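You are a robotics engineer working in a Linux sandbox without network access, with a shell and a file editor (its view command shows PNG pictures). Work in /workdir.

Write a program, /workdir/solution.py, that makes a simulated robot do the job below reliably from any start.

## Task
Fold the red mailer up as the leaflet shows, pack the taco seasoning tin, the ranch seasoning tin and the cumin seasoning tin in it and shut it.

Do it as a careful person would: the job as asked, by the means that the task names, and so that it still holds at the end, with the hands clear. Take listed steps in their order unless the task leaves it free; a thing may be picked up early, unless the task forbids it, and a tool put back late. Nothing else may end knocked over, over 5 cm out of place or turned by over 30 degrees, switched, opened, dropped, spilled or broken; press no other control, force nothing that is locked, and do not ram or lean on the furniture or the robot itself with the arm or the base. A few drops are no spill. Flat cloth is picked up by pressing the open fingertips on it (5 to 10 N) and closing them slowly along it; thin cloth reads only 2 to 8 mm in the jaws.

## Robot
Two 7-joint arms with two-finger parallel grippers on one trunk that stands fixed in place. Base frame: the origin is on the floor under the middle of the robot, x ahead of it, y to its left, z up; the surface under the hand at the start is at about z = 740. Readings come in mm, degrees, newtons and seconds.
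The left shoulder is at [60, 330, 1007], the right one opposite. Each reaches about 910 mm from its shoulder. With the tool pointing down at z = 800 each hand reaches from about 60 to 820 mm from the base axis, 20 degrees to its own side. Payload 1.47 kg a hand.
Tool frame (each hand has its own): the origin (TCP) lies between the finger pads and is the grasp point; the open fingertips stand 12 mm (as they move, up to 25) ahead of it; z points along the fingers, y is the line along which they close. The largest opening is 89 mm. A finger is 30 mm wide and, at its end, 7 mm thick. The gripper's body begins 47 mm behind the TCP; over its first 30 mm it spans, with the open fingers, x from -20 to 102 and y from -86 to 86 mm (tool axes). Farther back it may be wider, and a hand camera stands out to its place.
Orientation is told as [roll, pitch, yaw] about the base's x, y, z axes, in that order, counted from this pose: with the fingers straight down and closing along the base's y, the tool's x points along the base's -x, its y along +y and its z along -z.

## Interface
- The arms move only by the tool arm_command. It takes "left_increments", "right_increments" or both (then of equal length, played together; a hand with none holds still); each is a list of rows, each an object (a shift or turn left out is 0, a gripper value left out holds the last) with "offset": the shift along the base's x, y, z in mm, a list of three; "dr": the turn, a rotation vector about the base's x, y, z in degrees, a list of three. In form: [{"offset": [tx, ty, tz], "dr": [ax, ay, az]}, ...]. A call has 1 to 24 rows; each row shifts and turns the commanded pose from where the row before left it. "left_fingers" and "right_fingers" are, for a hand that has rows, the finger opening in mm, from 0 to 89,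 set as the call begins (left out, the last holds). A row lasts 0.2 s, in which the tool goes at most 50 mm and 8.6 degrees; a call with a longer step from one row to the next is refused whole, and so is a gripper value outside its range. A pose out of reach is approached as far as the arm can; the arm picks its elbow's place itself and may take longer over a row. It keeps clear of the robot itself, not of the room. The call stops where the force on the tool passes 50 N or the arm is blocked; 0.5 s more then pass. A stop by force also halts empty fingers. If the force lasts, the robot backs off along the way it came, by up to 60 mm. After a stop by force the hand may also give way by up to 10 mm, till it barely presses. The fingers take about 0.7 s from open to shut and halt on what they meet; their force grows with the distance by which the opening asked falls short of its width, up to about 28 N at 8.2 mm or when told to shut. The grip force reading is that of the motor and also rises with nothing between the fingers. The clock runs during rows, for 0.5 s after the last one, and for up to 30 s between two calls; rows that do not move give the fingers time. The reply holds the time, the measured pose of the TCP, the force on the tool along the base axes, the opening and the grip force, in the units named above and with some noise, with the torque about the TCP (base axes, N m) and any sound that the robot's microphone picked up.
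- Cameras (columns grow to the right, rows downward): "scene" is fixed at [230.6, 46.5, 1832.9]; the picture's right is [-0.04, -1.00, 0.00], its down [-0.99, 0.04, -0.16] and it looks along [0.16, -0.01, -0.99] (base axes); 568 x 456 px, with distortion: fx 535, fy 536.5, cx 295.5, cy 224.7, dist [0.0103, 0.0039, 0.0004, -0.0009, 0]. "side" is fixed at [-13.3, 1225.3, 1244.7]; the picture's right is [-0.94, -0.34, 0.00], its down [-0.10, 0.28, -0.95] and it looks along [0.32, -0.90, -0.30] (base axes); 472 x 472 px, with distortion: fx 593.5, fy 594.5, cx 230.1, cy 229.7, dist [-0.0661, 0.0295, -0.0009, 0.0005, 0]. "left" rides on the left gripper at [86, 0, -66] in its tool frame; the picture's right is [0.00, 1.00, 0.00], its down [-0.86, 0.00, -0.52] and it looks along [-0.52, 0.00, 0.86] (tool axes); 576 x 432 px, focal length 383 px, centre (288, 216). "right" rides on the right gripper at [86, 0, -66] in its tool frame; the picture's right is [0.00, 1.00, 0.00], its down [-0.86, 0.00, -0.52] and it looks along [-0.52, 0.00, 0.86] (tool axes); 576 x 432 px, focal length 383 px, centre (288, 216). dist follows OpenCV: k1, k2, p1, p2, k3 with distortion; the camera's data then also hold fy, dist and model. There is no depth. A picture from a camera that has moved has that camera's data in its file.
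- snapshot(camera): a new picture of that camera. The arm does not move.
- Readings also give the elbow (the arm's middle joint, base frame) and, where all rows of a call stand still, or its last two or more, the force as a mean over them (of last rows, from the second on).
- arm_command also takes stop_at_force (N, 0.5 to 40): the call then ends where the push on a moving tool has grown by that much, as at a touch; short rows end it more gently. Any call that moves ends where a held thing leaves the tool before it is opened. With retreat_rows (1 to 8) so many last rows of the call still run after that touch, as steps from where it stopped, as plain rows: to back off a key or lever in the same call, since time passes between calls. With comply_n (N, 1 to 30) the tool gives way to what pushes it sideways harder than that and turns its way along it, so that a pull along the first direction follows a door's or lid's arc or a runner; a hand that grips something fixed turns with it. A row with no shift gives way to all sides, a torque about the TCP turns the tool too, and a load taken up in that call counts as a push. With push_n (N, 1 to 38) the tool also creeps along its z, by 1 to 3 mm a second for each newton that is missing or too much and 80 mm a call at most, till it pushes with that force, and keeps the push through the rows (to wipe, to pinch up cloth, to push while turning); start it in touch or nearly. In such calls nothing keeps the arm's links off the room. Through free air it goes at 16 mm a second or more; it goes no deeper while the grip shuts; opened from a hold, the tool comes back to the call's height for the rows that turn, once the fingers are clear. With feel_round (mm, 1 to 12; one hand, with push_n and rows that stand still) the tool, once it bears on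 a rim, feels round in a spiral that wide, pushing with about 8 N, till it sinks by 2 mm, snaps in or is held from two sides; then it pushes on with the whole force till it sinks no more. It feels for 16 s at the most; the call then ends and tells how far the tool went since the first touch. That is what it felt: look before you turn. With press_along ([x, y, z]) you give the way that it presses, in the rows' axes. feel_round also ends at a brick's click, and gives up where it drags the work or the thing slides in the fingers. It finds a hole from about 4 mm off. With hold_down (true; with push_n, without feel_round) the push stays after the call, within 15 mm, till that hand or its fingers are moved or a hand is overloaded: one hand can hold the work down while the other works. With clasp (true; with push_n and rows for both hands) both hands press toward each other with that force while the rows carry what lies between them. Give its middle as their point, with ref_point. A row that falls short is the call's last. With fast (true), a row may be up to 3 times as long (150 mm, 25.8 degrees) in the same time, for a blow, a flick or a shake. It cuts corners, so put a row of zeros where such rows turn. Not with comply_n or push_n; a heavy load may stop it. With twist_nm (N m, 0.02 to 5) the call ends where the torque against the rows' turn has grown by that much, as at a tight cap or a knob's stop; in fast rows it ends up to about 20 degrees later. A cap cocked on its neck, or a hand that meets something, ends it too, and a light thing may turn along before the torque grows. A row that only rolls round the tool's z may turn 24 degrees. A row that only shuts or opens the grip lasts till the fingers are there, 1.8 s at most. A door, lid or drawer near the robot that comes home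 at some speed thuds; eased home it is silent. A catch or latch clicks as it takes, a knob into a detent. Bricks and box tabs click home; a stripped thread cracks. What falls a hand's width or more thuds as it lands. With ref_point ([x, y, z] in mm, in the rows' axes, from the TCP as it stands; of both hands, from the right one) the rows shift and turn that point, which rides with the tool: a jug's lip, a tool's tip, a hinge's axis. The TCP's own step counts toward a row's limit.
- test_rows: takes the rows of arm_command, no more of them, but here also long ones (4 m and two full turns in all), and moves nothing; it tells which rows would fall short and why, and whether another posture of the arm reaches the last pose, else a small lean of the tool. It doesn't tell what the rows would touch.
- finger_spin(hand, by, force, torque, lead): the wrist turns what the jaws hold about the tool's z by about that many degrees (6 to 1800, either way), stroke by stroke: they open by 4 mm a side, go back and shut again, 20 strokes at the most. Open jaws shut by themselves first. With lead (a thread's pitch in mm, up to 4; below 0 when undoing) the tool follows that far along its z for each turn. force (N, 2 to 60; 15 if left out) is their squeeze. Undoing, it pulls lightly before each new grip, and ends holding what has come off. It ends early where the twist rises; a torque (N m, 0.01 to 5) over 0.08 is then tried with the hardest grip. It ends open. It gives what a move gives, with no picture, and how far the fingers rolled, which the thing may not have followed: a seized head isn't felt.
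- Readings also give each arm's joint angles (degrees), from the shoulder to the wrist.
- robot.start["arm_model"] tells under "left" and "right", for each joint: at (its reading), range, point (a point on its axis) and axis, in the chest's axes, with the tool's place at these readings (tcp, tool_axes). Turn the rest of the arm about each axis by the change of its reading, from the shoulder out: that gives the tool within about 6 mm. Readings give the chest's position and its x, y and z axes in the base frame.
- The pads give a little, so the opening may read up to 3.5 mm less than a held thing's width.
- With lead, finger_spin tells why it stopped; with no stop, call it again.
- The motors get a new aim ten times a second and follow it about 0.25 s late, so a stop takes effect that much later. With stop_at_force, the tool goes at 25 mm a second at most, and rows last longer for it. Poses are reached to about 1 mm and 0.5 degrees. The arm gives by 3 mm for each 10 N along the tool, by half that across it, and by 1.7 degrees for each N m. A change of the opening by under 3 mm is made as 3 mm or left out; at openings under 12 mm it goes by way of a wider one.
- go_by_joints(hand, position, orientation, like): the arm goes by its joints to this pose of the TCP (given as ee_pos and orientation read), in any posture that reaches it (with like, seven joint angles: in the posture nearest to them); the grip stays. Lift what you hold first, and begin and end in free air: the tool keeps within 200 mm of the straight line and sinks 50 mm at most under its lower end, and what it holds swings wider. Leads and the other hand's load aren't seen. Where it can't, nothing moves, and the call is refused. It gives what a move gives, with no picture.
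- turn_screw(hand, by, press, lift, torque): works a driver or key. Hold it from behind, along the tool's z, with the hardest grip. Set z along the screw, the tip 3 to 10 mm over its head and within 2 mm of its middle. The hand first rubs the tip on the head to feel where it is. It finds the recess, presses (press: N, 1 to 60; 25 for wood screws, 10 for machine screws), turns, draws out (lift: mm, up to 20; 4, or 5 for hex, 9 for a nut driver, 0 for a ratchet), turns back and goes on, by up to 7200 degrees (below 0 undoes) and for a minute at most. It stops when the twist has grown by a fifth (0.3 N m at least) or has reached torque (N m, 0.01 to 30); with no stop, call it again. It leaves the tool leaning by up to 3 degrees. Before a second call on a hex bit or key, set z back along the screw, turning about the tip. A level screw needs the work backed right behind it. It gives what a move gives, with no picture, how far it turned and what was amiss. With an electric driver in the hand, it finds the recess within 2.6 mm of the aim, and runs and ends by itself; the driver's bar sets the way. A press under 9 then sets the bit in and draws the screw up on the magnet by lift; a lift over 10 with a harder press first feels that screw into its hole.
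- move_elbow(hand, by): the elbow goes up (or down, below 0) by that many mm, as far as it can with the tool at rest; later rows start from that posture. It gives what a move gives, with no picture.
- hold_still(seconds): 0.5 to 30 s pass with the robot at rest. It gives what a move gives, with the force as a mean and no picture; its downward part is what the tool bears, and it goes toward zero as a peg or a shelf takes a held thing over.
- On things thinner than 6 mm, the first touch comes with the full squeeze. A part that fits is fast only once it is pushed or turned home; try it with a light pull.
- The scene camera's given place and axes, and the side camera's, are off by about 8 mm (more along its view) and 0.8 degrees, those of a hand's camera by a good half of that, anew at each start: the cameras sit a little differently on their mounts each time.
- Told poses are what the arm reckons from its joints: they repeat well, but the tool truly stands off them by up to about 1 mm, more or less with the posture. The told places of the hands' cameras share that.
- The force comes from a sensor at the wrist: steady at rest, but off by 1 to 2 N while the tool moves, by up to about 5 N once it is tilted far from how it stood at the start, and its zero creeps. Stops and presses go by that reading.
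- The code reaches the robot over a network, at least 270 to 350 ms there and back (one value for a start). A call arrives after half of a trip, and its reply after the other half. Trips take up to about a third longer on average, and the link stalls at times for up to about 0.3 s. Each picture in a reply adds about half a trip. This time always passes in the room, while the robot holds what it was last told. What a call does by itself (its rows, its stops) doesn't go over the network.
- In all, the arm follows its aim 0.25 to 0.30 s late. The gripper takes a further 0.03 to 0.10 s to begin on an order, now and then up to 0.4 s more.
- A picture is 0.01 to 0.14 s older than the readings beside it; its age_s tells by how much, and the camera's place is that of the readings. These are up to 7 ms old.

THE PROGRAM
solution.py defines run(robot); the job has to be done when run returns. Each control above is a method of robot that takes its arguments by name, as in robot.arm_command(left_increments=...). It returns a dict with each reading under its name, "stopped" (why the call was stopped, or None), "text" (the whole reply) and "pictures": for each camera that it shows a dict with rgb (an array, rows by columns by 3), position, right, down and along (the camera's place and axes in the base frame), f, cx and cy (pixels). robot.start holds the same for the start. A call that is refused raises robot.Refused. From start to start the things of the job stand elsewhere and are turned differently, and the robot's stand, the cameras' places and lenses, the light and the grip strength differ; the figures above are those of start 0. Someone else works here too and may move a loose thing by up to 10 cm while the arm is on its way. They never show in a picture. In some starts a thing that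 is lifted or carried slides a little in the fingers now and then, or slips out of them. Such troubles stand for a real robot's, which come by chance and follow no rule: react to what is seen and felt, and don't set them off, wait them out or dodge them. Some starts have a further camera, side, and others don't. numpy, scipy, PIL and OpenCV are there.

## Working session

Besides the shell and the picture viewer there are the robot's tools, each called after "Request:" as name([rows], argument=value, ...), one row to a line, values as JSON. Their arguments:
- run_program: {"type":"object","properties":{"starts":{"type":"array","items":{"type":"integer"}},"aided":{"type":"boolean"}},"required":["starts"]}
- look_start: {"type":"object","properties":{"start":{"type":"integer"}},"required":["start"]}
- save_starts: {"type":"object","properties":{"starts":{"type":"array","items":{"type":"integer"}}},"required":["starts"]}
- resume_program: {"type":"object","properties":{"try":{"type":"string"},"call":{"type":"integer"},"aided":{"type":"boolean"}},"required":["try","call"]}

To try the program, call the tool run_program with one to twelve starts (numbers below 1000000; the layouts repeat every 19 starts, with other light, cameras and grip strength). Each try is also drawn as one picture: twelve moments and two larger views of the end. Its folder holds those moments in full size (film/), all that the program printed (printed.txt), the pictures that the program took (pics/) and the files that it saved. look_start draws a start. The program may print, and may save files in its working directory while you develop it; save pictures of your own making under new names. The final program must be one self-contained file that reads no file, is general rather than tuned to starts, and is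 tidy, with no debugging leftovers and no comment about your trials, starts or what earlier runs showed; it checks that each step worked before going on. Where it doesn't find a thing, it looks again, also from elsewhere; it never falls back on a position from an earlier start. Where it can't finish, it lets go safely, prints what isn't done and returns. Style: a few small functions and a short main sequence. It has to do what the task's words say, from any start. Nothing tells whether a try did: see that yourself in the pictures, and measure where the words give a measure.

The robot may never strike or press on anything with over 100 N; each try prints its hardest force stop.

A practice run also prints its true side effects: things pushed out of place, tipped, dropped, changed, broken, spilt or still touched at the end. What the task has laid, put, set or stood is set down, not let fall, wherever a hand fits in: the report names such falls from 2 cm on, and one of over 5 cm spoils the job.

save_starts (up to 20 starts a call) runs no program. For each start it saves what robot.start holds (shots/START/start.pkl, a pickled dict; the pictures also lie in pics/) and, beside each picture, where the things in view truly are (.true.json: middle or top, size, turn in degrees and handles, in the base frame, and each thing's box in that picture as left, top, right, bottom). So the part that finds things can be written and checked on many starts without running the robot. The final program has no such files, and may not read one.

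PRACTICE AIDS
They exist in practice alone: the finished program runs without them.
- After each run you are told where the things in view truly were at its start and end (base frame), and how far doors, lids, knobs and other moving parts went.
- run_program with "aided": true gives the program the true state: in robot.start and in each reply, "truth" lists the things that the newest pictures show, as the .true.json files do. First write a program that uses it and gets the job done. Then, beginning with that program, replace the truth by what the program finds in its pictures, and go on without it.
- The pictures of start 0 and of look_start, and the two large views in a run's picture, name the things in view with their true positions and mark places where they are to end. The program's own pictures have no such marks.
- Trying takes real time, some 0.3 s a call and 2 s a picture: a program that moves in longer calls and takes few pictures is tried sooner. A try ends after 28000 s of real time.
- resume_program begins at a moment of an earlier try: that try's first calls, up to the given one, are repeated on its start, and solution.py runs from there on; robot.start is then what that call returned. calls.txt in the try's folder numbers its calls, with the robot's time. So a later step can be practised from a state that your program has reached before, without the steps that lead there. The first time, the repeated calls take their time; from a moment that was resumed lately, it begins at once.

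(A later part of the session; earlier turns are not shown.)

Request:
run_program(starts=[0], aided=true)

```text
start 0: the program ran to its end; ended at 13 s after 12 calls; force stops 0; side effects: none; picture: runs/002_start0/film.png
truly, at the start (base frame, mm): red mailer middle [348.0, 26.0, 741.0], turned -111.0 degrees; taco seasoning tin middle [397.0, 313.0, 757.0], turned -162.0 degrees; red mailer inside top [352.0, 25.0, 743.0], turned -111.0 degrees; ranch seasoning tin middle [399.0, 408.0, 757.0], turned 171.0 degrees; cumin seasoning tin middle [370.0, -227.0, 757.0], turned -20.0 degrees; red mailer back wall middle [435.0, -7.0, 741.0], turned to -0.0 degrees (shut 90.0, open 0.0); red mailer lid middle [521.0, -39.0, 741.0], turned to -0.0 degrees (shut 90.0, open 0.0); red mailer right lid wing middle [480.0, -148.0, 741.0], turned to 0.0 degrees (shut 90.0, open 0.0); red mailer right back ear middle [388.0, -125.0, 741.0], turned to 0.0 degrees (shut 90.0, open 0.0); red mailer tuck flap middle [603.0, -71.0, 741.0], turned to -0.0 degrees (shut 90.0, open 0.0); red mailer right outer wall middle [300.0, -100.0, 741.0], turned to 0.0 degrees (shut 90.0, open 0.0); red mailer left lid wing middle [563.0, 68.0, 741.0], turned to 0.0 degrees (shut 90.0, open 0.0); red mailer left back ear middle [479.0, 113.0, 741.0], turned to 0.0 degrees (shut 90.0, open 0.0); red mailer right wall top middle [288.0, -132.0, 741.0], turned to 0.0 degrees (shut 90.0, open 0.0); red mailer right inner wall middle [275.0, -164.0, 741.0], turned to 0.0 degrees (shut 90.0, open 0.0); red mailer left outer wall middle [396.0, 153.0, 741.0], turned to 0.0 degrees (shut 90.0, open 0.0)
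truly, at the end (base frame, mm): red mailer middle [348.0, 26.0, 741.0], turned -111.0 degrees; taco seasoning tin middle [397.0, 313.0, 757.0], turned -162.0 degrees; red mailer inside top [352.0, 25.0, 743.0], turned -111.0 degrees; ranch seasoning tin middle [399.0, 408.0, 757.0], turned 171.0 degrees; cumin seasoning tin middle [370.0, -227.0, 757.0], turned -20.0 degrees; red mailer right wall top middle [288.0, -132.0, 741.0], turned to 0.0 degrees (shut 90.0, open 0.0); red mailer right outer wall middle [300.0, -100.0, 741.0], turned to 0.0 degrees (shut 90.0, open 0.0); red mailer right inner wall middle [275.0, -164.0, 741.0], turned to 0.0 degrees (shut 90.0, open 0.0); red mailer right back ear middle [388.0, -125.0, 741.0], turned to 0.0 degrees (shut 90.0, open 0.0); red mailer right front ear middle [217.0, -60.0, 741.0], turned to -0.0 degrees (shut 90.0, open 0.0); red mailer back wall middle [435.0, -7.0, 741.0], turned to -0.0 degrees (shut 90.0, open 0.0); red mailer right lid wing middle [480.0, -148.0, 741.0], turned to 0.0 degrees (shut 90.0, open 0.0); red mailer front wall middle [262.0, 60.0, 741.0], turned to 0.0 degrees (shut 90.0, open 0.0); red mailer lid middle [521.0, -39.0, 741.0], turned to -0.0 degrees (shut 90.0, open 0.0); red mailer left outer wall middle [396.0, 153.0, 741.0], turned to 0.0 degrees (shut 90.0, open 0.0); red mailer left back ear middle [479.0, 113.0, 741.0], turned to 0.0 degrees (shut 90.0, open 0.0)
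truly, parts that move: red mailer back wall turns from 90 (shut) to 0 (open) degrees: -0 at the start, -0 to -0 on the way, -0 at the end; red mailer lid turns from 90 (shut) to 0 (open) degrees: -0 at the start, -0 to -0 on the way, -0 at the end; red mailer right lid wing turns from 90 (shut) to 0 (open) degrees: 0 at the start, 0 to 0 on the way, 0 at the end; red mailer right back ear turns from 90 (shut) to 0 (open) degrees: 0 at the start, 0 to 0 on the way, 0 at the end; red mailer tuck flap turns from 90 (shut) to 0 (open) degrees: -0 at the start, -0 to -0 on the way, -0 at the end; red mailer right outer wall turns from 90 (shut) to 0 (open) degrees: 0 at the start, 0 to 0 on the way, 0 at the end; red mailer left lid wing turns from 90 (shut) to 0 (open) degrees: 0 at the start, 0 to 0 on the way, 0 at the end; red mailer left back ear turns from 90 (shut) to 0 (open) degrees: 0 at the start, 0 to 0 on the way, 0 at the end
47.0, 34.0], 'yaw': 171.0, 'tilt': 0, 'foot_top_z': [740.0, 774.0]}, {'name': 'cumin seasoning tin', 'centre': [370.0, -227.0, 757.0], 'size': [47.0, 47.0, 34.0], 'yaw': -20.0, 'tilt': 0, 'foot_top_z': [740.0, 774.0]}, {'name': 'red mailer right wall top', 'centre': [288.0, -132.0, 741.0], 'moves': 'turns', 'axis': [-0.93, 0.36, 0.0], 'pivot': [289.0, -129.0, 741.0], 'now': 0.0, 'shut_open': [90.0, 0.0]}, {'name': 'red mailer right outer wall', 'centre': [300.0, -100.0, 741.0], 'moves': 'turns', 'axis': [-0.93, 0.36, 0.0], 'pivot': [311.0, -70.0, 741.0], 'now': 0.0, 'shut_open': [90.0, 0.0]}, {'name': 'red mailer right inner wall', 'centre': [275.0, -164.0, 741.0], 'handles': [[267.0, -186.0, 741.0]], 'moves': 'turns', 'axis': [-0.93, 0.36, 0.0], 'pivot': [286.0, -135.0, 741.0], 'now': 0.0, 'shut_open': [90.0, 0.0]}, {'name': 'red mailer right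 back ear', 'centre': [388.0, -125.0, 741.0], 'handles': [[377.0, -144.0, 741.0]], 'moves': 'turns', 'axis': [-0.93, 0.36, 0.0], 'pivot': [400.0, -100.0, 741.0], 'now': 0.0, 'shut_open': [90.0, 0.0]}, {'name': 'red mailer right front ear', 'centre': [217.0, -60.0, 741.0], 'handles': [[213.0, -82.0, 741.0]], 'moves': 'turns', 'axis': [-0.93, 0.36, 0.0], 'pivot': [225.0, -33.0, 741.0], 'now': -0.0, 'shut_open': [90.0, 0.0]}, {'name': 'red mailer back wall', 'centre': [435.0, -7.0, 741.0], 'moves': 'turns', 'axis': [-0.36, -0.93, 0.0], 'pivot': [406.0, 4.0, 741.0], 'now': -0.0, 'shut_open': [90.0, 0.0]}, {'name': 'red mailer right lid wing', 'centre': [480.0, -148.0, 741.0], 'handles': [[484.0, -173.0, 741.0]], 'moves': 'turns', 'axis': [-0.93, 0.36, 0.0], 'pivot': [486.0, -125.0, 741.0], 'now': 0.0, 'shut_open': [90.0, 0.0]}, {'name': 'red mailer front wall', 'centre': [262.0, 60.0, 741.0], 'moves': 'turns', 'axis': [0.36, 0.93, 0.0], 'pivot': [291.0, 48.0, 741.0], 'now': 0.0, 'shut_open': [90.0, 0.0]}, {'name': 'red mailer lid', 'centre': [521.0, -39.0, 741.0], 'moves': 'turns', 'axis': [-0.36, -0.93, 0.0], 'pivot': [465.0, -18.0, 741.0], 'now': -0.0, 'shut_open': [90.0, 0.0]}, {'name': 'red mailer left outer wall', 'centre': [396.0, 153.0, 741.0], 'moves': 'turns', 'axis': [0.93, -0.36, 0.0], 'pivot': [385.0, 123.0, 741.0], 'now': 0.0, 'shut_open': [90.0, 0.0]}, {'name': 'red mailer left back ear', 'centre': [479.0, 113.0, 741.0], 'handles': [[484.0, 135.0, 741.0]], 'moves': 'turns', 'axis': [0.93, -0.36, 0.0], 'pivot': [471.0, 86.0, 741.0], 'now': 0.0, 'shut_open': [90.0, 0.0]}], 'pictures': {}}
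['Refused', 'start']
```

```bash
cd /workdir; ls -R runs | head -50; cut -c1-400 runs/002_start0/printed.txt | head -30; cat runs/002_start0/calls.txt | cut -c1-200; grep -n "^{'" runs/002_start0/printed.txt | tail -1| cut -c1-900; python3 -c "
import json,glob,pickle,numpy as np,collections
D=collections.defaultdict(lambda: collections.defaultdict(list))
for i in range(19):
    T={}
    for f in glob.glob(f'shots/{i}/pics/*.true.json'):
        for t in json.load(open(f))['things']: T.setdefault(t['name'],t)
    m=T['red mailer']; c=np.array(m['centre']); 
    a=np.radians(m['yaw']); 
    if 'red mailer tuck flap' in T:
        d=np.array(T['red mailer tuck flap']['handles'][0])-c; a=np.arctan2(d[1],d[0])-np.pi/2
    R=np.array([[np.cos(a),np.sin(a),0],[-np.sin(a),np.cos(a),0],[0,0,1]])
    for n,t in T.items():
        if 'mailer' not in n: continue
        for k in ('centre','pivot','top'):
            if k in t: D[n][k].append(R@(np.array(t[k])-c))
        if 'handles' in t: D[n]['h'].append(R@(np.array(t['handles'][0])-c))
        if 'axis' in t: D[n]['axis'].append(R@np.array(t['axis'])); D[n]['so'].append(t['shut_open'])
np.set_printoptions(precision=1,suppress=True)
for n in sorted(D):
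    print(n,len(D[n]['centre']),*[f'{k}={np.mean(v,0)}' for k,v in D[n].items() if len(v)])
"
```

```text
runs:
002_start0

runs/002_start0:
calls.txt
film
film.png
pics
printed.txt
solution.py

runs/002_start0/film:
00_0s.png
01_0s.png
02_8s.png
03_8s.png
04_8s.png
05_8s.png
06_12s.png
07_12s.png
08_12s.png
09_12s.png
10_13s.png
11_13s.png

runs/002_start0/pics:
000_left.json
000_left.png
000_right.json
000_right.png
000_scene.json
000_scene.png
000_side.json
000_side.png
002_right.json
002_right.png
004_right.json
004_right.png
007_right.json
007_right.png
008_side.json
008_side.png
010_right.json
010_right.png
011_side.json
011_side.png
012_scene.json
012_scene.png
t: 1.9
left_ee_pos: [456.2, 364.4, 1071.0]
left_orientation: [0.0, -0.1, -0.1]
left_wrist_force: [0.1, 0.1, -0.1]
left_ft_torque: [-0.01, 0.0, 0.0]
left_width: 88.7
left_gripper_force: 0.0
left_joint angles: [-62.6, -25.1, 46.3, 115.5, 18.1, 82.7, 158.5]
left_elbow: [52.0, 231.1, 1287.8]
right_ee_pos: [600.6, -170.0, 960.4]
right_orientation: [-0.1, -20.0, 0.0]
right_wrist_force: [-0.3, 0.3, 0.0]
right_ft_torque: [-0.05, -0.06, -0.02]
right_width: 88.7
right_gripper_force: 0.1
right_joint angles: [20.6, 6.1, -2.5, 117.4, -9.7, 37.9, -155.1]
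right_elbow: [139.3, -303.1, 1293.1]
right joints allow a turn about the tool's z of: [330.0, -20.0]
chest position: [0.2, -0.0, 1007.0]
chest axes: [[1.0, 0.0, -0.0001], [0.0, 1.0, -0.0001], [0.0001, 0.0001, 1.0]] ['stopped', 'text', 't', 'left_ee_pos', 'left_orientation', 'left_wrist_force', 'left_ft_torque', 'left_width', 'left_gripper_force', 'left_joint angles', 'left_elbow', 'right_ee_pos', 'right_orientation', 'right_wrist_force', 'right_ft_torque', 'right_width', 'right_gripper_force', 'right_joint angles', 'right_elbow', "
t: 3.8
left_ee_pos: [456.1, 364.3, 1071.1]
left_orientation: [-0.1, -0.1, -0.1]
left_wrist_force: [0.0, 0.0, 0.1]
left_ft_torque: [0.0, 0.01, 0.01]
left_width: 88.7
left_gripper_force: 0.2
left_joint angles: [-62.6, -25.1, 46.3, 115.5, 18.1, 82.7, 158.5]
left_elbow: [52.1, 232.0, 1287.9]
right_ee_pos: [620.9, -170.5, 900.7]
1 1.9 s arm_command
2 2.2 s snapshot
3 3.8 s arm_command
4 4.0 s snapshot
5 7.9 s arm_command
6 8.2 s snapshot
7 8.6 s snapshot
8 11.1 s arm_command
9 11.4 s snapshot
10 11.8 s snapshot
11 12.2 s snapshot
12 12.7 s test_rows
130:{'stopped': None, 'text': 'right hand would fall short: row 1, 2 (row 1: the arm is stretched; short by 164.0 mm and 0.0 degrees; no clear posture reaches the last pose from here)', 'right hand would fall short': 'row 1, 2 (row 1: the arm is stretched; short by 164.0 mm and 0.0 degrees; no clear posture reaches the last pose from here)', 'truth': [{'name': 'red mailer', 'centre': [348.0, 26.0, 741.0], 'size': [206.0, 123.0, 3.0], 'yaw': -111.0, 'tilt': 0, 'foot_top_z': [740.0, 743.0]}, {'name': 'taco seasoning tin', 'centre': [397.0, 313.0, 757.0], 'size': [47.0, 47.0, 34.0], 'yaw': -162.0, 'tilt': 0, 'foot_top_z': [740.0, 774.0]}, {'name': 'red mailer inside', 'top': [352.0, 25.0, 743.0], 'size': [162.0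, 96.0], 'yaw': -111.0}, {'name': 'ranch seasoning tin', 'centre': [399.0, 408.0, 757.0], 'size': [47.0, 47.0, 34.0], 'yaw': 171.0, 'tilt': 0, 'foot_top_z': [740.0, 774.0]}, {'name': 
red mailer 19 centre=[0. 0. 0.]
red mailer back wall 15 centre=[-0.  93.2  0. ] pivot=[ 0.  61.5  0. ] axis=[ 1. -0.  0.] so=[90.  0.]
red mailer front wall 12 centre=[  0.1 -93.    0. ] pivot=[  0.2 -61.6   0. ] axis=[-1.  0.  0.] so=[90.  0.]
red mailer inside 0 top=[0. 4. 2.]
red mailer left back ear 12 centre=[-127.7   91.3    0. ] pivot=[-100.2   93.6    0. ] h=[-149.7   87.6    0. ] axis=[-0.  1.  0.] so=[90.  0.]
red mailer left front ear 8 centre=[-127.3  -92.     0. ] pivot=[-99.7 -94.    0. ] h=[-149.2  -88.1    0. ] axis=[-0.  1.  0.] so=[90.  0.]
red mailer left inner wall 11 centre=[-204.3   -0.4    0. ] pivot=[-173.1   -0.3    0. ] h=[-227.5   -0.5    0. ] axis=[-0.  1.  0.] so=[90.  0.]
red mailer left lid wing 9 centre=[-115.9  185.2    0. ] pivot=[-92.4 182.6   0. ] h=[-138.4  198.1    0. ] axis=[-0.  1.  0.] so=[90.  0.]
red mailer left outer wall 14 centre=[-135.2   -0.4    0. ] pivot=[-103.4   -0.4    0. ] axis=[-0.  1.  0.] so=[90.  0.]
red mailer left wall top 12 centre=[-169.9   -0.2    0. ] pivot=[-166.3   -0.3    0. ] axis=[-0.  1.  0.] so=[90.  0.]
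red mailer lid 8 centre=[ -0.2 184.4   0. ] pivot=[  0.1 124.4   0. ] axis=[ 1. -0.  0.] so=[90.  0.]
red mailer right back ear 18 centre=[127.3  91.7   0. ] pivot=[99.7 93.9  0. ] h=[149.2  88.    0. ] axis=[ 0. -1.  0.] so=[90.  0.]
red mailer right front ear 15 centre=[127.6 -91.7   0. ] pivot=[ 99.9 -93.8   0. ] h=[149.4 -87.7   0. ] axis=[-0. -1.  0.] so=[90.  0.]
red mailer right inner wall 18 centre=[204.1   0.2   0. ] pivot=[173.1   0.1   0. ] h=[227.4   0.2   0. ] axis=[ 0. -1.  0.] so=[90.  0.]
red mailer right lid wing 13 centre=[115.4 185.5   0. ] pivot=[ 91.9 182.9   0. ] h=[137.8 198.5   0. ] axis=[ 0. -1.  0.] so=[90.  0.]
red mailer right outer wall 19 centre=[134.9   0.1   0. ] pivot=[103.3   0.1   0. ] axis=[ 0. -1.  0.] so=[90.  0.]
red mailer right wall top 19 centre=[169.8   0.1   0. ] pivot=[166.4   0.1   0. ] axis=[ 0. -1.  0.] so=[90.  0.]
red mailer tuck flap 6 centre=[  0.  272.4   0. ] pivot=[ -0. 244.   0.] h=[  0.  292.2   0. ] axis=[ 1. -0.  0.] so=[90.  0.]
```

View /workdir/runs/002_start0/pics/004_right.png

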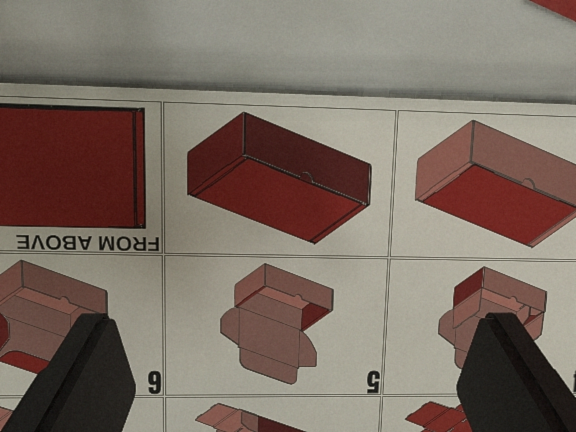

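View /workdir/runs/002_start0/pics/007_right.png

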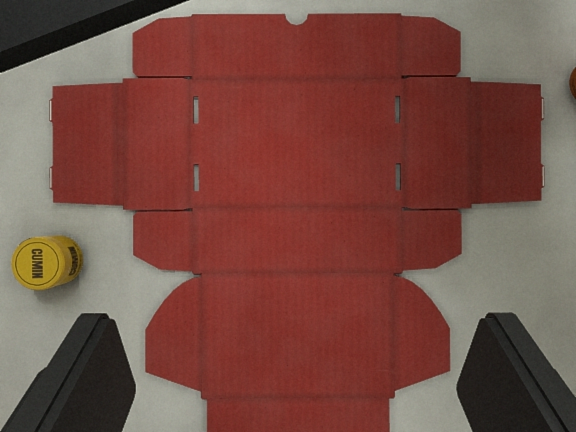

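View /workdir/runs/002_start0/pics/010_right.png

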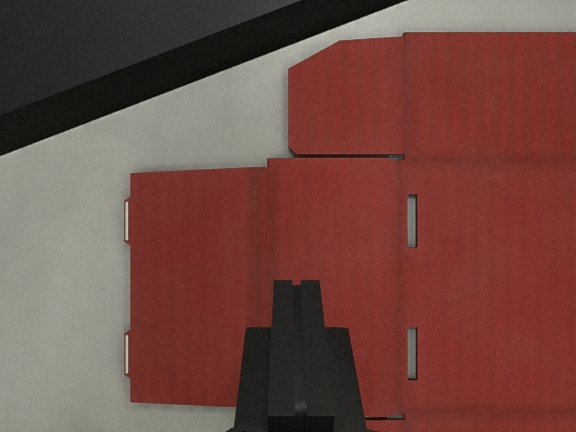

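View /workdir/runs/002_start0/film.png

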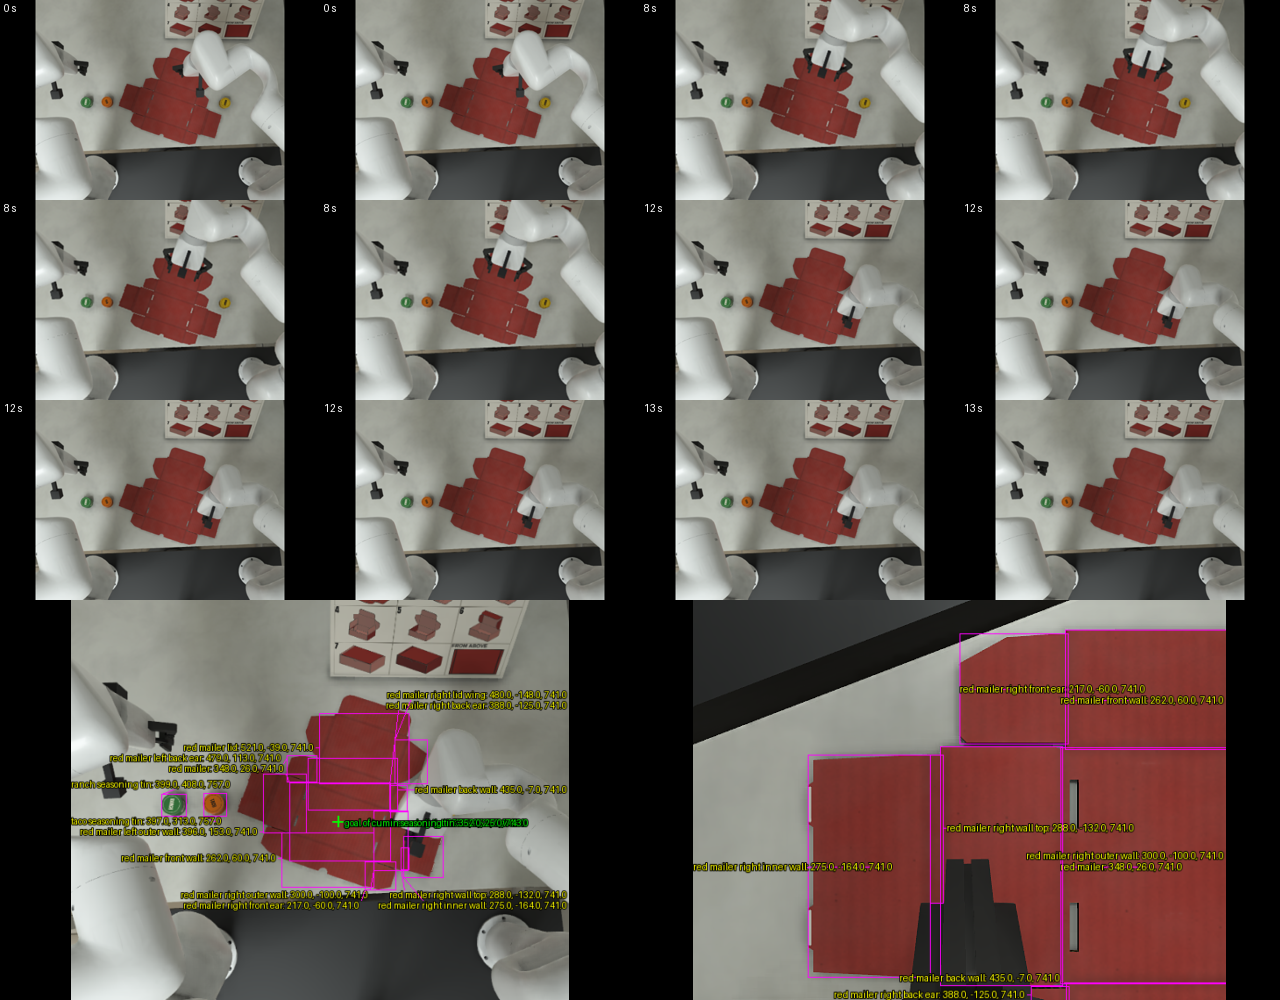

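```bash
cd /workdir; pip list 2>/dev/null | head -30; cat > solution.py <<'EOF'
import numpy as np
from scipy.spatial.transform import Rotation as Rot
import cv2
R0 = np.diag([-1.,1,-1])
def ori2R(o): return Rot.from_euler('xyz',o,degrees=True).as_matrix()@R0
def run(robot):
    st=robot.start
    cur={h:[np.array(st[h+'_ee_pos']),ori2R(st[h+'_orientation'])] for h in('left','right')}
    def go(h,p,o,f=None):
        p=np.array(p,float);R=ori2R(o)
        d=p-cur[h][0]; rv=Rot.from_matrix(R@cur[h][1].T).as_rotvec(degrees=True)
        n=int(max(np.linalg.norm(d)/35,np.linalg.norm(rv)/7))+1
        kw={h+'_increments':[{'offset':list(d/n),'dr':list(rv/n)}]*n}
        if f is not None: kw[h+'_fingers']=f
        r=robot.arm_command(**kw)
        cur[h]=[p,R]
        print(r[h+'_ee_pos'],r[h+'_orientation'],r['stopped'],r[h+'_width'])
        return r
    go('right',[640,-130,1000],[0,-40,0])
    robot.snapshot(camera='right')
    go('right',[690,-110,1000],[0,-45,0])
    robot.snapshot(camera='right')
    go('right',[560,-60,850],[0,31,-21])
    robot.snapshot(camera='right')
    go('right',[480,-110,850],[0,31,-21])
    robot.snapshot(camera='right')
    go('right',[330,30,850],[0,31,-21])
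    robot.snapshot(camera='right')
    # look at the other gripper
    go('right',[450,-100,950],[0,0,0])
    go('left',[450,180,950],[0,0,0])
    go('right',[450,-20,950],[0,0,-90])
    go('right',[450,0,960],[60,0,0]) if False else None
    cur['x']=0
    for f in (89,45,0):
        go('left',[450,180,950],[0,0,90],f)
        go('left',[450,180,950],[0,0,90],f)
        robot.snapshot(camera='side')
    print('end')
EOF
```

```text
(no output)
```

Request:
run_program(starts=[0])

```text
start 0: the program ran to its end; ended at 30 s after 22 calls; force stops 0; side effects: none; picture: runs/003_start0/film.png
truly, at the start (base frame, mm): red mailer middle [348.0, 26.0, 741.0], turned -111.0 degrees; taco seasoning tin middle [397.0, 313.0, 757.0], turned -162.0 degrees; red mailer inside top [352.0, 25.0, 743.0], turned -111.0 degrees; ranch seasoning tin middle [399.0, 408.0, 757.0], turned 171.0 degrees; cumin seasoning tin middle [370.0, -227.0, 757.0], turned -20.0 degrees; red mailer back wall middle [435.0, -7.0, 741.0], turned to -0.0 degrees (shut 90.0, open 0.0); red mailer lid middle [521.0, -39.0, 741.0], turned to -0.0 degrees (shut 90.0, open 0.0); red mailer right lid wing middle [480.0, -148.0, 741.0], turned to 0.0 degrees (shut 90.0, open 0.0); red mailer right back ear middle [388.0, -125.0, 741.0], turned to 0.0 degrees (shut 90.0, open 0.0); red mailer tuck flap middle [603.0, -71.0, 741.0], turned to -0.0 degrees (shut 90.0, open 0.0); red mailer right outer wall middle [300.0, -100.0, 741.0], turned to 0.0 degrees (shut 90.0, open 0.0); red mailer left lid wing middle [563.0, 68.0, 741.0], turned to 0.0 degrees (shut 90.0, open 0.0); red mailer left back ear middle [479.0, 113.0, 741.0], turned to 0.0 degrees (shut 90.0, open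 0.0); red mailer right wall top middle [288.0, -132.0, 741.0], turned to 0.0 degrees (shut 90.0, open 0.0); red mailer right inner wall middle [275.0, -164.0, 741.0], turned to 0.0 degrees (shut 90.0, open 0.0); red mailer left outer wall middle [396.0, 153.0, 741.0], turned to 0.0 degrees (shut 90.0, open 0.0)
truly, at the end (base frame, mm): red mailer middle [348.0, 26.0, 741.0], turned -111.0 degrees; taco seasoning tin middle [397.0, 313.0, 757.0], turned -162.0 degrees; red mailer inside top [352.0, 25.0, 743.0], turned -111.0 degrees; ranch seasoning tin middle [399.0, 408.0, 757.0], turned 171.0 degrees; cumin seasoning tin middle [370.0, -227.0, 757.0], turned -20.0 degrees; red mailer back wall middle [435.0, -7.0, 741.0], turned to -0.0 degrees (shut 90.0, open 0.0); red mailer left wall top middle [409.0, 185.0, 741.0], turned to 0.0 degrees (shut 90.0, open 0.0); red mailer left inner wall middle [421.0, 217.0, 741.0], turned to 0.0 degrees (shut 90.0, open 0.0); red mailer left outer wall middle [396.0, 153.0, 741.0], turned to 0.0 degrees (shut 90.0, open 0.0); red mailer lid middle [521.0, -39.0, 741.0], turned to -0.0 degrees (shut 90.0, open 0.0); red mailer left back ear middle [479.0, 113.0, 741.0], turned to 0.0 degrees (shut 90.0, open 0.0); red mailer right back ear middle [388.0, -125.0, 741.0], turned to 0.0 degrees (shut 90.0, open 0.0); red mailer right lid wing middle [480.0, -148.0, 741.0], turned to 0.0 degrees (shut 90.0, open 0.0); red mailer left front ear middle [308.0, 178.0, 741.0], turned to -0.0 degrees (shut 90.0, open 0.0); red mailer left lid wing middle [563.0, 68.0, 741.0], turned to 0.0 degrees (shut 90.0, open 0.0); red mailer tuck flap middle [603.0, -71.0, 741.0], turned to -0.0 degrees (shut 90.0, open 0.0)
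truly, parts that move: red mailer back wall turns from 90 (shut) to 0 (open) degrees: -0 at the start, -0 to -0 on the way, -0 at the end; red mailer lid turns from 90 (shut) to 0 (open) degrees: -0 at the start, -0 to -0 on the way, -0 at the end; red mailer right lid wing turns from 90 (shut) to 0 (open) degrees: 0 at the start, 0 to 0 on the way, 0 at the end; red mailer right back ear turns from 90 (shut) to 0 (open) degrees: 0 at the start, 0 to 0 on the way, 0 at the end; red mailer tuck flap turns from 90 (shut) to 0 (open) degrees: -0 at the start, -0 to -0 on the way, -0 at the end; red mailer right outer wall turns from 90 (shut) to 0 (open) degrees: 0 at the start, 0 to 0 on the way, 0 at the end; red mailer left lid wing turns from 90 (shut) to 0 (open) degrees: 0 at the start, 0 to 0 on the way, 0 at the end; red mailer left back ear turns from 90 (shut) to 0 (open) degrees: 0 at the start, 0 to 0 on the way, 0 at the end
[639.6, -130.4, 1000.8] [0.1, -40.0, -0.2] None 88.7
[690.0, -110.3, 1001.1] [-0.1, -44.8, -0.1] None 88.7
[559.6, -59.7, 850.7] [0.0, 31.0, -21.1] None 88.7
[479.9, -110.6, 850.5] [0.1, 31.0, -21.1] None 88.7
[330.2, 29.6, 850.5] [0.0, 31.0, -21.2] None 88.7
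[449.7, -100.5, 950.4] [-0.1, -0.1, 0.1] None 88.7
[450.0, 180.3, 949.9] [0.1, 0.0, 0.0] None 88.7
[450.6, -19.6, 950.9] [0.0, -0.1, -90.2] None 88.7
[450.4, 180.1, 949.6] [0.1, 0.0, 32.9] None 88.7
[450.2, 180.7, 950.0] [0.0, 0.2, 32.8] None 88.7
[450.2, 180.7, 950.0] [0.0, 0.2, 32.8] None 45.2
[450.2, 180.7, 950.0] [0.0, 0.2, 32.8] None 45.2
[450.2, 180.7, 950.0] [0.0, 0.2, 32.8] None 0.0
[450.2, 180.7, 950.0] [0.0, 0.2, 32.8] None 0.0
end
```

```bash
cd /workdir; ls runs/003_start0/pics; cat > tools.py <<'EOF'
import json,cv2,numpy as np
def load(path):
    c=json.load(open(path.replace('.png','.json')))
    c={k:(np.array(v) if isinstance(v,list) else v) for k,v in c.items()}
    c['rgb']=cv2.imread(path)[:,:,::-1].copy()
    return c
def project(c,P):
    d=np.asarray(P,float)-c['position']
    z=d@c['along']; x=d@c['right']/z; y=d@c['down']/z
    if 'dist' in c:
        k1,k2,p1,p2,k3=c['dist']; r2=x*x+y*y; g=1+r2*(k1+r2*(k2+r2*k3))
        x,y=x*g+2*p1*x*y+p2*(r2+2*x*x), y*g+p1*(r2+2*y*y)+2*p2*x*y
    return np.stack([c['cx']+c['f']*x,c['cy']+c.get('fy',c['f'])*y],-1)
def ortho(c,org,yaw,ur,vr,z,s):
    u,v=np.meshgrid(np.arange(ur[0],ur[1],1/s),np.arange(vr[1],vr[0],-1/s))
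    a=np.radians(yaw)
    P=np.stack([org[0]+u*np.cos(a)-v*np.sin(a),org[1]+u*np.sin(a)+v*np.cos(a),u*0+z],-1)
    q=project(c,P).astype(np.float32)
    return cv2.remap(c['rgb'],q[...,0],q[...,1],cv2.INTER_CUBIC)
def mosaic(paths,out,cols=3,scale=1,rot=False):
    ims=[cv2.imread(p) for p in paths]
    if rot: ims=[i[::-1,::-1] for i in ims]
    h=max(i.shape[0] for i in ims); w=max(i.shape[1] for i in ims)
    ims=[np.pad(i,((0,h-i.shape[0]),(0,w-i.shape[1]),(0,0))) for i in ims]
    for i,p in zip(ims,paths): cv2.putText(i,p.split('/')[-1][:-4],(4,16),0,.55,(0,255,255),1)
    while len(ims)%cols: ims.append(np.zeros_like(ims[0]))
    m=np.vstack([np.hstack(ims[k:k+cols]) for k in range(0,len(ims),cols)])
    cv2.imwrite(out,cv2.resize(m,None,fx=scale,fy=scale,interpolation=cv2.INTER_AREA if scale<1 else cv2.INTER_CUBIC))
EOF
python3 -c "
from tools import *
import glob
p=sorted(glob.glob('runs/003_start0/pics/*right.png'))
mosaic(p[1:3],'v/a.png',2,1.3,True)
p=sorted(glob.glob('runs/003_start0/pics/*side.png'))
ims=[cv2.resize(cv2.imread(x)[60:260,60:260],None,fx=2.5,fy=2.5,interpolation=cv2.INTER_CUBIC) for x in p[1:]]
cv2.imwrite('v/b.png',np.hstack(ims))
"
```

```text
000_left.json
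000_left.png
000_right.json
000_right.png
000_scene.json
000_scene.png
000_side.json
000_side.png
002_right.json
002_right.png
004_right.json
004_right.png
007_right.json
007_right.png
009_right.json
009_right.png
011_right.json
011_right.png
019_side.json
019_side.png
023_side.json
023_side.png
026_side.json
026_side.png
```

View /workdir/v/a.png

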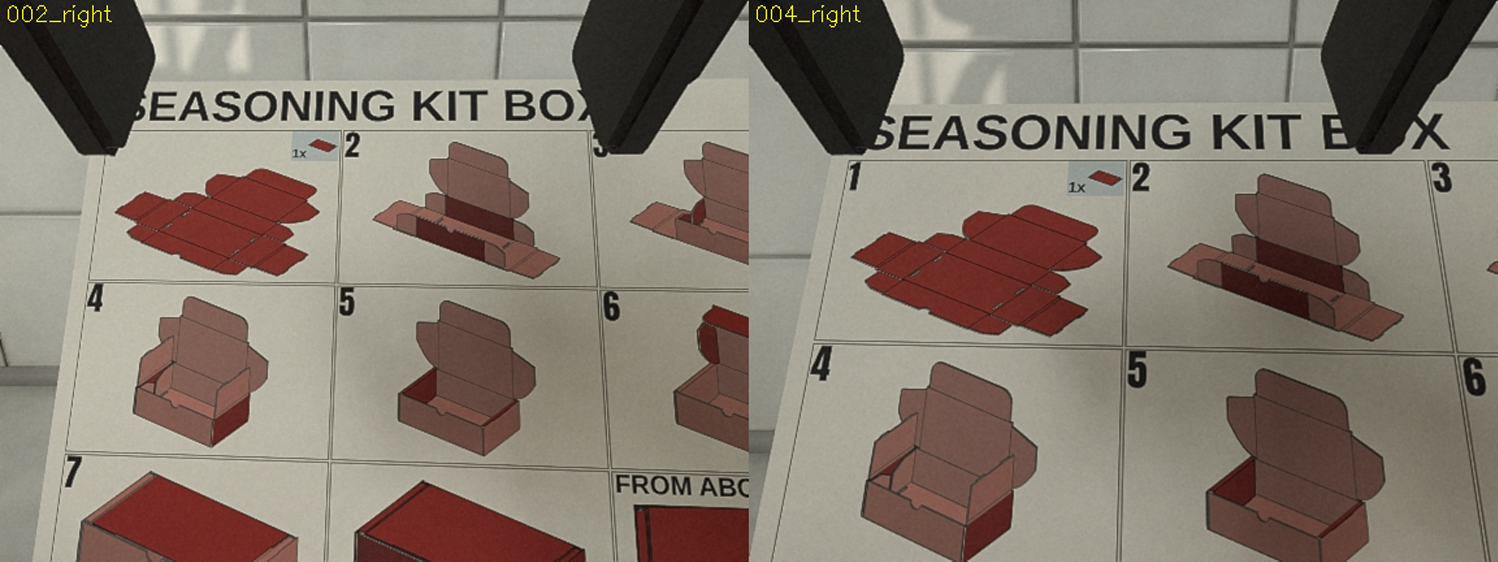

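View /workdir/v/b.png

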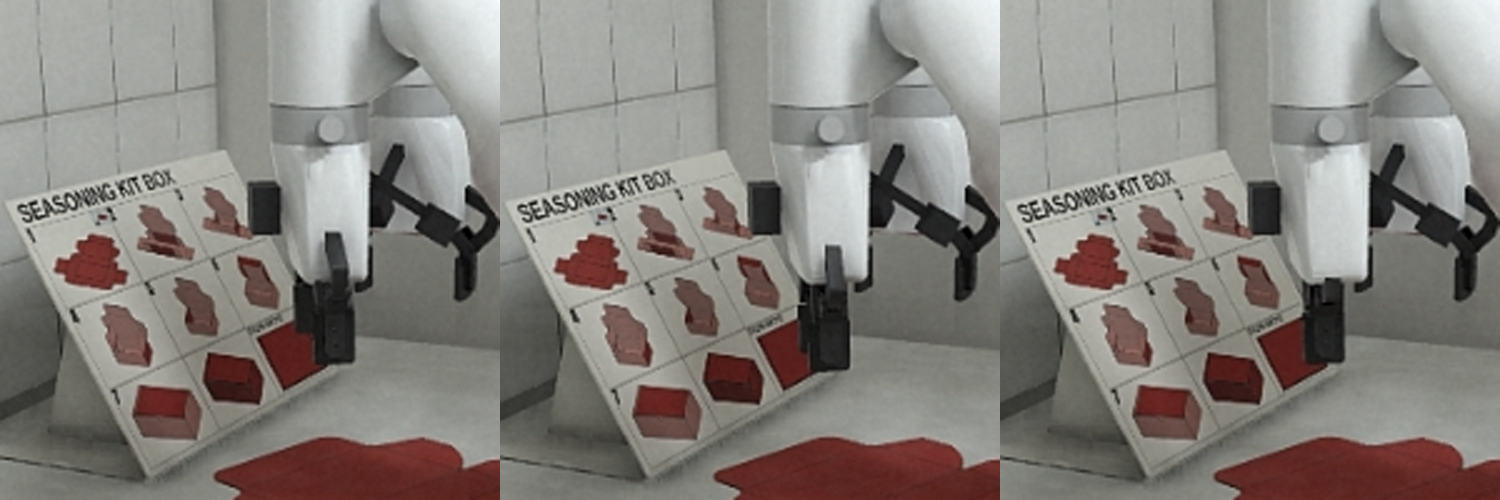

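```bash
cd /workdir; python3 -c "
from tools import *
def grid(im,ur,vr,s):
    im=im[:,:,::-1].copy(); im=np.clip(im*1.5,0,255).astype(np.uint8)
    for u in range(-260,261,20):
        x=int((u-ur[0])*s)
        if 0<=x<im.shape[1]: im[::4,x]=(255,255,0); cv2.putText(im,str(u),(x+2,12),0,.4,(255,0,0),1)
    for v in range(-140,321,20):
        y=int((vr[1]-v)*s)
        if 0<=y<im.shape[0]: im[y,::4]=(255,255,0); cv2.putText(im,str(v),(2,y-2),0,.4,(255,0,0),1)
    return im
c=load('runs/002_start0/pics/010_right.png'); ur,vr=(70,250),(-135,80)
a=grid(ortho(c,(348.3,26.3),-111,ur,vr,743,4),ur,vr,4)
c=load('runs/003_start0/pics/009_right.png'); ur,vr=(10,190),(55,270)
b=grid(ortho(c,(348.3,26.3),-111,ur,vr,743,4),ur,vr,4)
cv2.imwrite('v/a.png',np.hstack([a,b]))
c=load('runs/003_start0/pics/007_right.png'); ur,vr=(-150,150),(150,320)
b=grid(ortho(c,(348.3,26.3),-111,ur,vr,743,4),ur,vr,4)
cv2.imwrite('v/b.png',b)
"
cat > solution.py <<'EOF'
import numpy as np
from scipy.spatial.transform import Rotation as Rot
R0 = np.diag([-1.,1,-1])
def ori2R(o): return Rot.from_euler('xyz',o,degrees=True).as_matrix()@R0
def run(robot):
    st=robot.start
    cur={h:[np.array(st[h+'_ee_pos']),ori2R(st[h+'_orientation'])] for h in('left','right')}
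    def go(h,p,o,f=None):
        p=np.array(p,float);R=ori2R(o) if len(np.shape(o))==1 else o
        d=p-cur[h][0]; rv=Rot.from_matrix(R@cur[h][1].T).as_rotvec(degrees=True)
        n=max(5,int(max(np.linalg.norm(d)/35,np.linalg.norm(rv)/7))+1)
        kw={h+'_increments':[{'offset':list(d/n),'dr':list(rv/n)}]*n}
        if f is not None: kw[h+'_fingers']=f
        r=robot.arm_command(**kw)
        cur[h]=[p,R]
        print(h,r[h+'_ee_pos'],r[h+'_orientation'],r['stopped'],r[h+'_width'],r[h+'_joint angles'])
        return r
    # right camera looks along +y, level
    go('left',[450,200,950],[0,0,0])
    go('right',[450,-150,950],[0,0,90])
    go('right',[450,-10,1000],[0,-59,90])
    for f in (89,0):
        go('left',[450,200,930],[0,0,0],f)
        robot.snapshot(camera='right')
    go('left',[450,240,950],[0,0,-45])
    for f in (0,30,60,89):
        go('left',[450,200,930],[0,0,-90],f)
        robot.snapshot(camera='right')
    go('left',[450,200,860],[0,0,-90],0)
    robot.snapshot(camera='right')
    go('left',[450,260,860],[0,0,0],0)
    robot.snapshot(camera='right')
EOF
```

```text
(no output)
```

View /workdir/v/a.png

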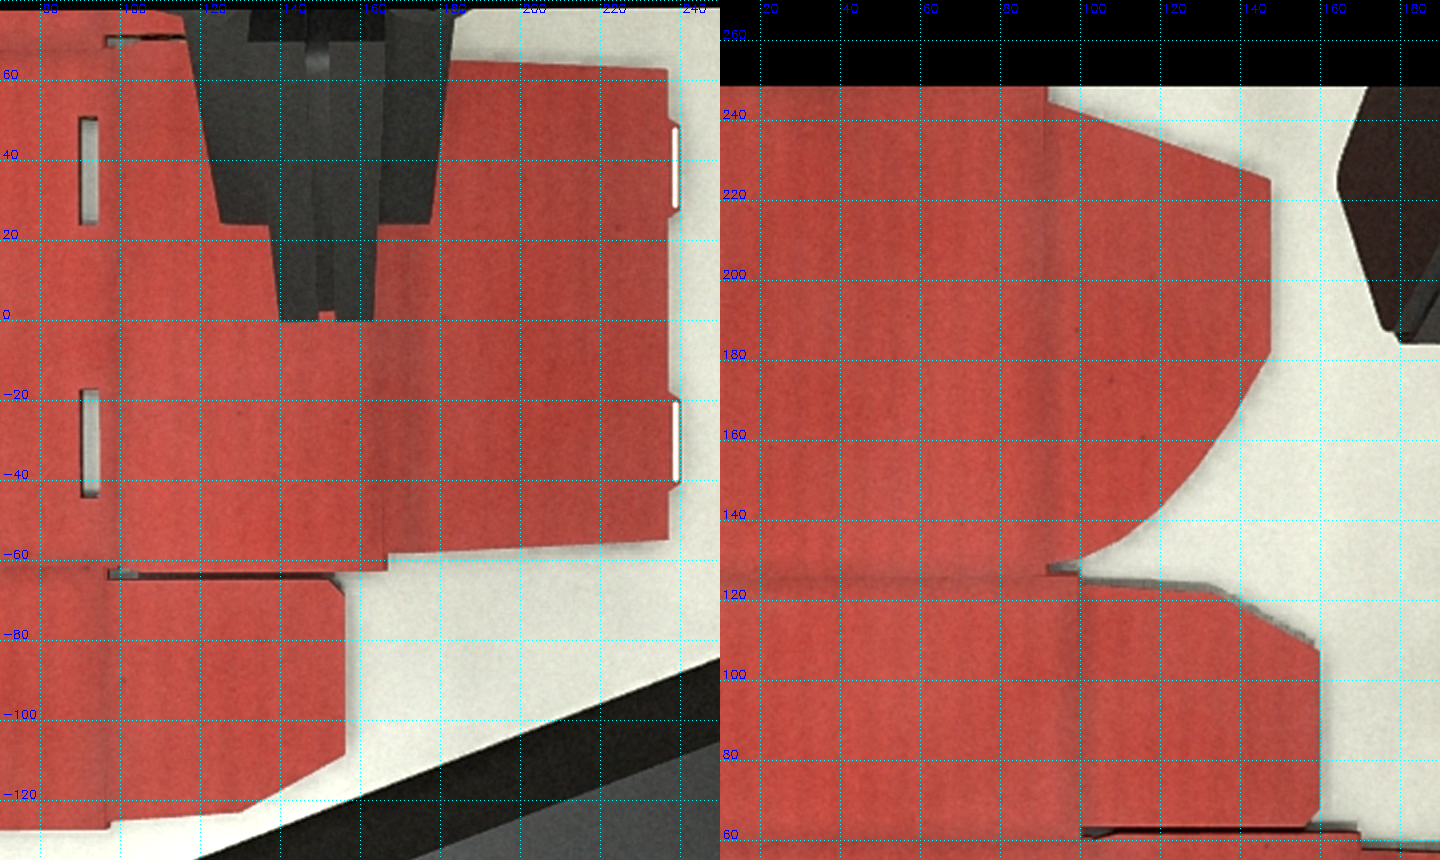

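View /workdir/v/b.png

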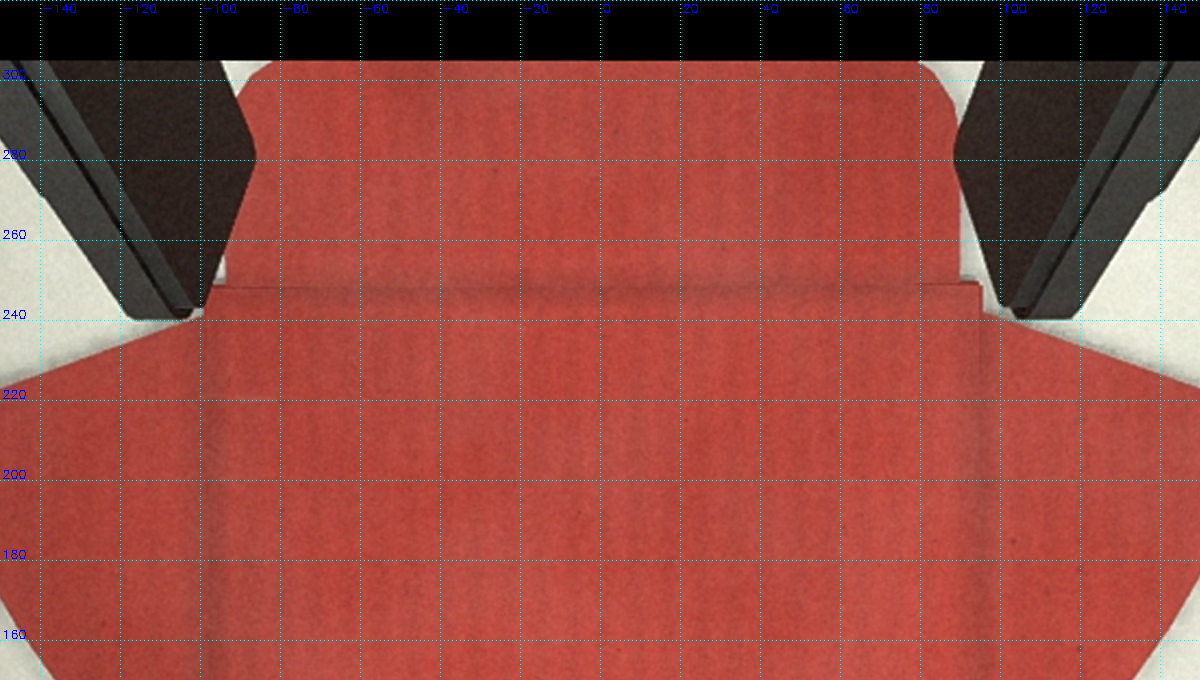

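Request:
run_program(starts=[0])

```text
start 0: the program ran to its end; ended at 33 s after 20 calls; force stops 0; side effects: none; picture: runs/004_start0/film.png
truly, at the start (base frame, mm): red mailer middle [348.0, 26.0, 741.0], turned -111.0 degrees; taco seasoning tin middle [397.0, 313.0, 757.0], turned -162.0 degrees; red mailer inside top [352.0, 25.0, 743.0], turned -111.0 degrees; ranch seasoning tin middle [399.0, 408.0, 757.0], turned 171.0 degrees; cumin seasoning tin middle [370.0, -227.0, 757.0], turned -20.0 degrees; red mailer back wall middle [435.0, -7.0, 741.0], turned to -0.0 degrees (shut 90.0, open 0.0); red mailer lid middle [521.0, -39.0, 741.0], turned to -0.0 degrees (shut 90.0, open 0.0); red mailer right lid wing middle [480.0, -148.0, 741.0], turned to 0.0 degrees (shut 90.0, open 0.0); red mailer right back ear middle [388.0, -125.0, 741.0], turned to 0.0 degrees (shut 90.0, open 0.0); red mailer tuck flap middle [603.0, -71.0, 741.0], turned to -0.0 degrees (shut 90.0, open 0.0); red mailer right outer wall middle [300.0, -100.0, 741.0], turned to 0.0 degrees (shut 90.0, open 0.0); red mailer left lid wing middle [563.0, 68.0, 741.0], turned to 0.0 degrees (shut 90.0, open 0.0); red mailer left back ear middle [479.0, 113.0, 741.0], turned to 0.0 degrees (shut 90.0, open 0.0); red mailer right wall top middle [288.0, -132.0, 741.0], turned to 0.0 degrees (shut 90.0, open 0.0); red mailer right inner wall middle [275.0, -164.0, 741.0], turned to 0.0 degrees (shut 90.0, open 0.0); red mailer left outer wall middle [396.0, 153.0, 741.0], turned to 0.0 degrees (shut 90.0, open 0.0)
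truly, at the end (base frame, mm): red mailer middle [348.0, 26.0, 741.0], turned -111.0 degrees; taco seasoning tin middle [397.0, 313.0, 757.0], turned -162.0 degrees; red mailer inside top [352.0, 25.0, 743.0], turned -111.0 degrees; ranch seasoning tin middle [399.0, 408.0, 757.0], turned 171.0 degrees; cumin seasoning tin middle [370.0, -227.0, 757.0], turned -20.0 degrees; red mailer left inner wall middle [421.0, 217.0, 741.0], turned to 0.0 degrees (shut 90.0, open 0.0); red mailer left wall top middle [409.0, 185.0, 741.0], turned to 0.0 degrees (shut 90.0, open 0.0); red mailer left outer wall middle [396.0, 153.0, 741.0], turned to 0.0 degrees (shut 90.0, open 0.0); red mailer left back ear middle [479.0, 113.0, 741.0], turned to 0.0 degrees (shut 90.0, open 0.0); red mailer left front ear middle [308.0, 178.0, 741.0], turned to -0.0 degrees (shut 90.0, open 0.0); red mailer right lid wing middle [480.0, -148.0, 741.0], turned to 0.0 degrees (shut 90.0, open 0.0); red mailer right back ear middle [388.0, -125.0, 741.0], turned to 0.0 degrees (shut 90.0, open 0.0); red mailer lid middle [521.0, -39.0, 741.0], turned to -0.0 degrees (shut 90.0, open 0.0); red mailer back wall middle [435.0, -7.0, 741.0], turned to -0.0 degrees (shut 90.0, open 0.0); red mailer left lid wing middle [563.0, 68.0, 741.0], turned to 0.0 degrees (shut 90.0, open 0.0); red mailer right outer wall middle [300.0, -100.0, 741.0], turned to 0.0 degrees (shut 90.0, open 0.0)
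truly, parts that move: red mailer back wall turns from 90 (shut) to 0 (open) degrees: -0 at the start, -0 to -0 on the way, -0 at the end; red mailer lid turns from 90 (shut) to 0 (open) degrees: -0 at the start, -0 to -0 on the way, -0 at the end; red mailer right lid wing turns from 90 (shut) to 0 (open) degrees: 0 at the start, 0 to 0 on the way, 0 at the end; red mailer right back ear turns from 90 (shut) to 0 (open) degrees: 0 at the start, 0 to 0 on the way, 0 at the end; red mailer tuck flap turns from 90 (shut) to 0 (open) degrees: -0 at the start, -0 to -0 on the way, -0 at the end; red mailer right outer wall turns from 90 (shut) to 0 (open) degrees: 0 at the start, 0 to 0 on the way, 0 at the end; red mailer left lid wing turns from 90 (shut) to 0 (open) degrees: 0 at the start, 0 to 0 on the way, 0 at the end; red mailer left back ear turns from 90 (shut) to 0 (open) degrees: 0 at the start, 0 to 0 on the way, 0 at the end
left [450.3, 200.0, 949.7] [0.0, 0.0, 0.0] None 88.7 [-64.0, -39.0, 70.4, 128.0, 38.5, 71.8, 167.5]
right [450.9, -139.3, 955.2] [0.3, -0.2, 77.9] None 88.7 [-27.3, 109.4, 135.2, 117.1, -88.7, 138.1, -175.5]
right [450.4, -122.9, 960.0] [1.9, -6.6, 77.6] None 88.7 [-27.9, 111.8, 136.4, 118.3, -88.5, 133.4, -175.5]
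left [450.4, 199.6, 929.6] [0.1, 0.1, 0.0] None 88.7 [-65.0, -38.5, 73.2, 129.9, 39.7, 68.7, 167.1]
left [450.3, 199.6, 929.8] [0.1, 0.0, 0.0] None 0.0 [-65.0, -38.6, 73.2, 129.9, 39.7, 68.7, 167.1]
left [450.4, 239.8, 949.8] [0.0, -0.1, -45.0] None 0.0 [-56.9, -28.7, 62.6, 131.3, 28.0, 65.6, 125.0]
left [450.0, 199.9, 929.8] [-0.1, 0.1, -90.2] None 0.0 [-49.1, -19.9, 63.4, 131.8, 20.7, 59.2, 91.8]
left [450.4, 200.3, 929.4] [0.0, 0.1, -90.2] None 29.9 [-49.1, -19.9, 63.5, 131.9, 20.6, 59.1, 91.8]
left [450.4, 200.3, 929.4] [0.0, 0.1, -90.2] None 60.0 [-49.1, -19.9, 63.5, 131.9, 20.6, 59.1, 91.8]
left [450.4, 200.3, 929.4] [0.0, 0.1, -90.2] None 88.7 [-49.1, -19.9, 63.5, 131.9, 20.6, 59.1, 91.8]
left [450.5, 199.7, 860.2] [-0.1, 0.2, -90.3] None 0.0 [-61.2, -8.9, 79.3, 137.8, 12.3, 44.7, 98.9]
left [450.3, 259.0, 859.8] [-0.1, 0.0, -0.2] None 0.0 [-72.2, -27.3, 80.7, 139.2, 35.5, 51.3, 163.3]
```

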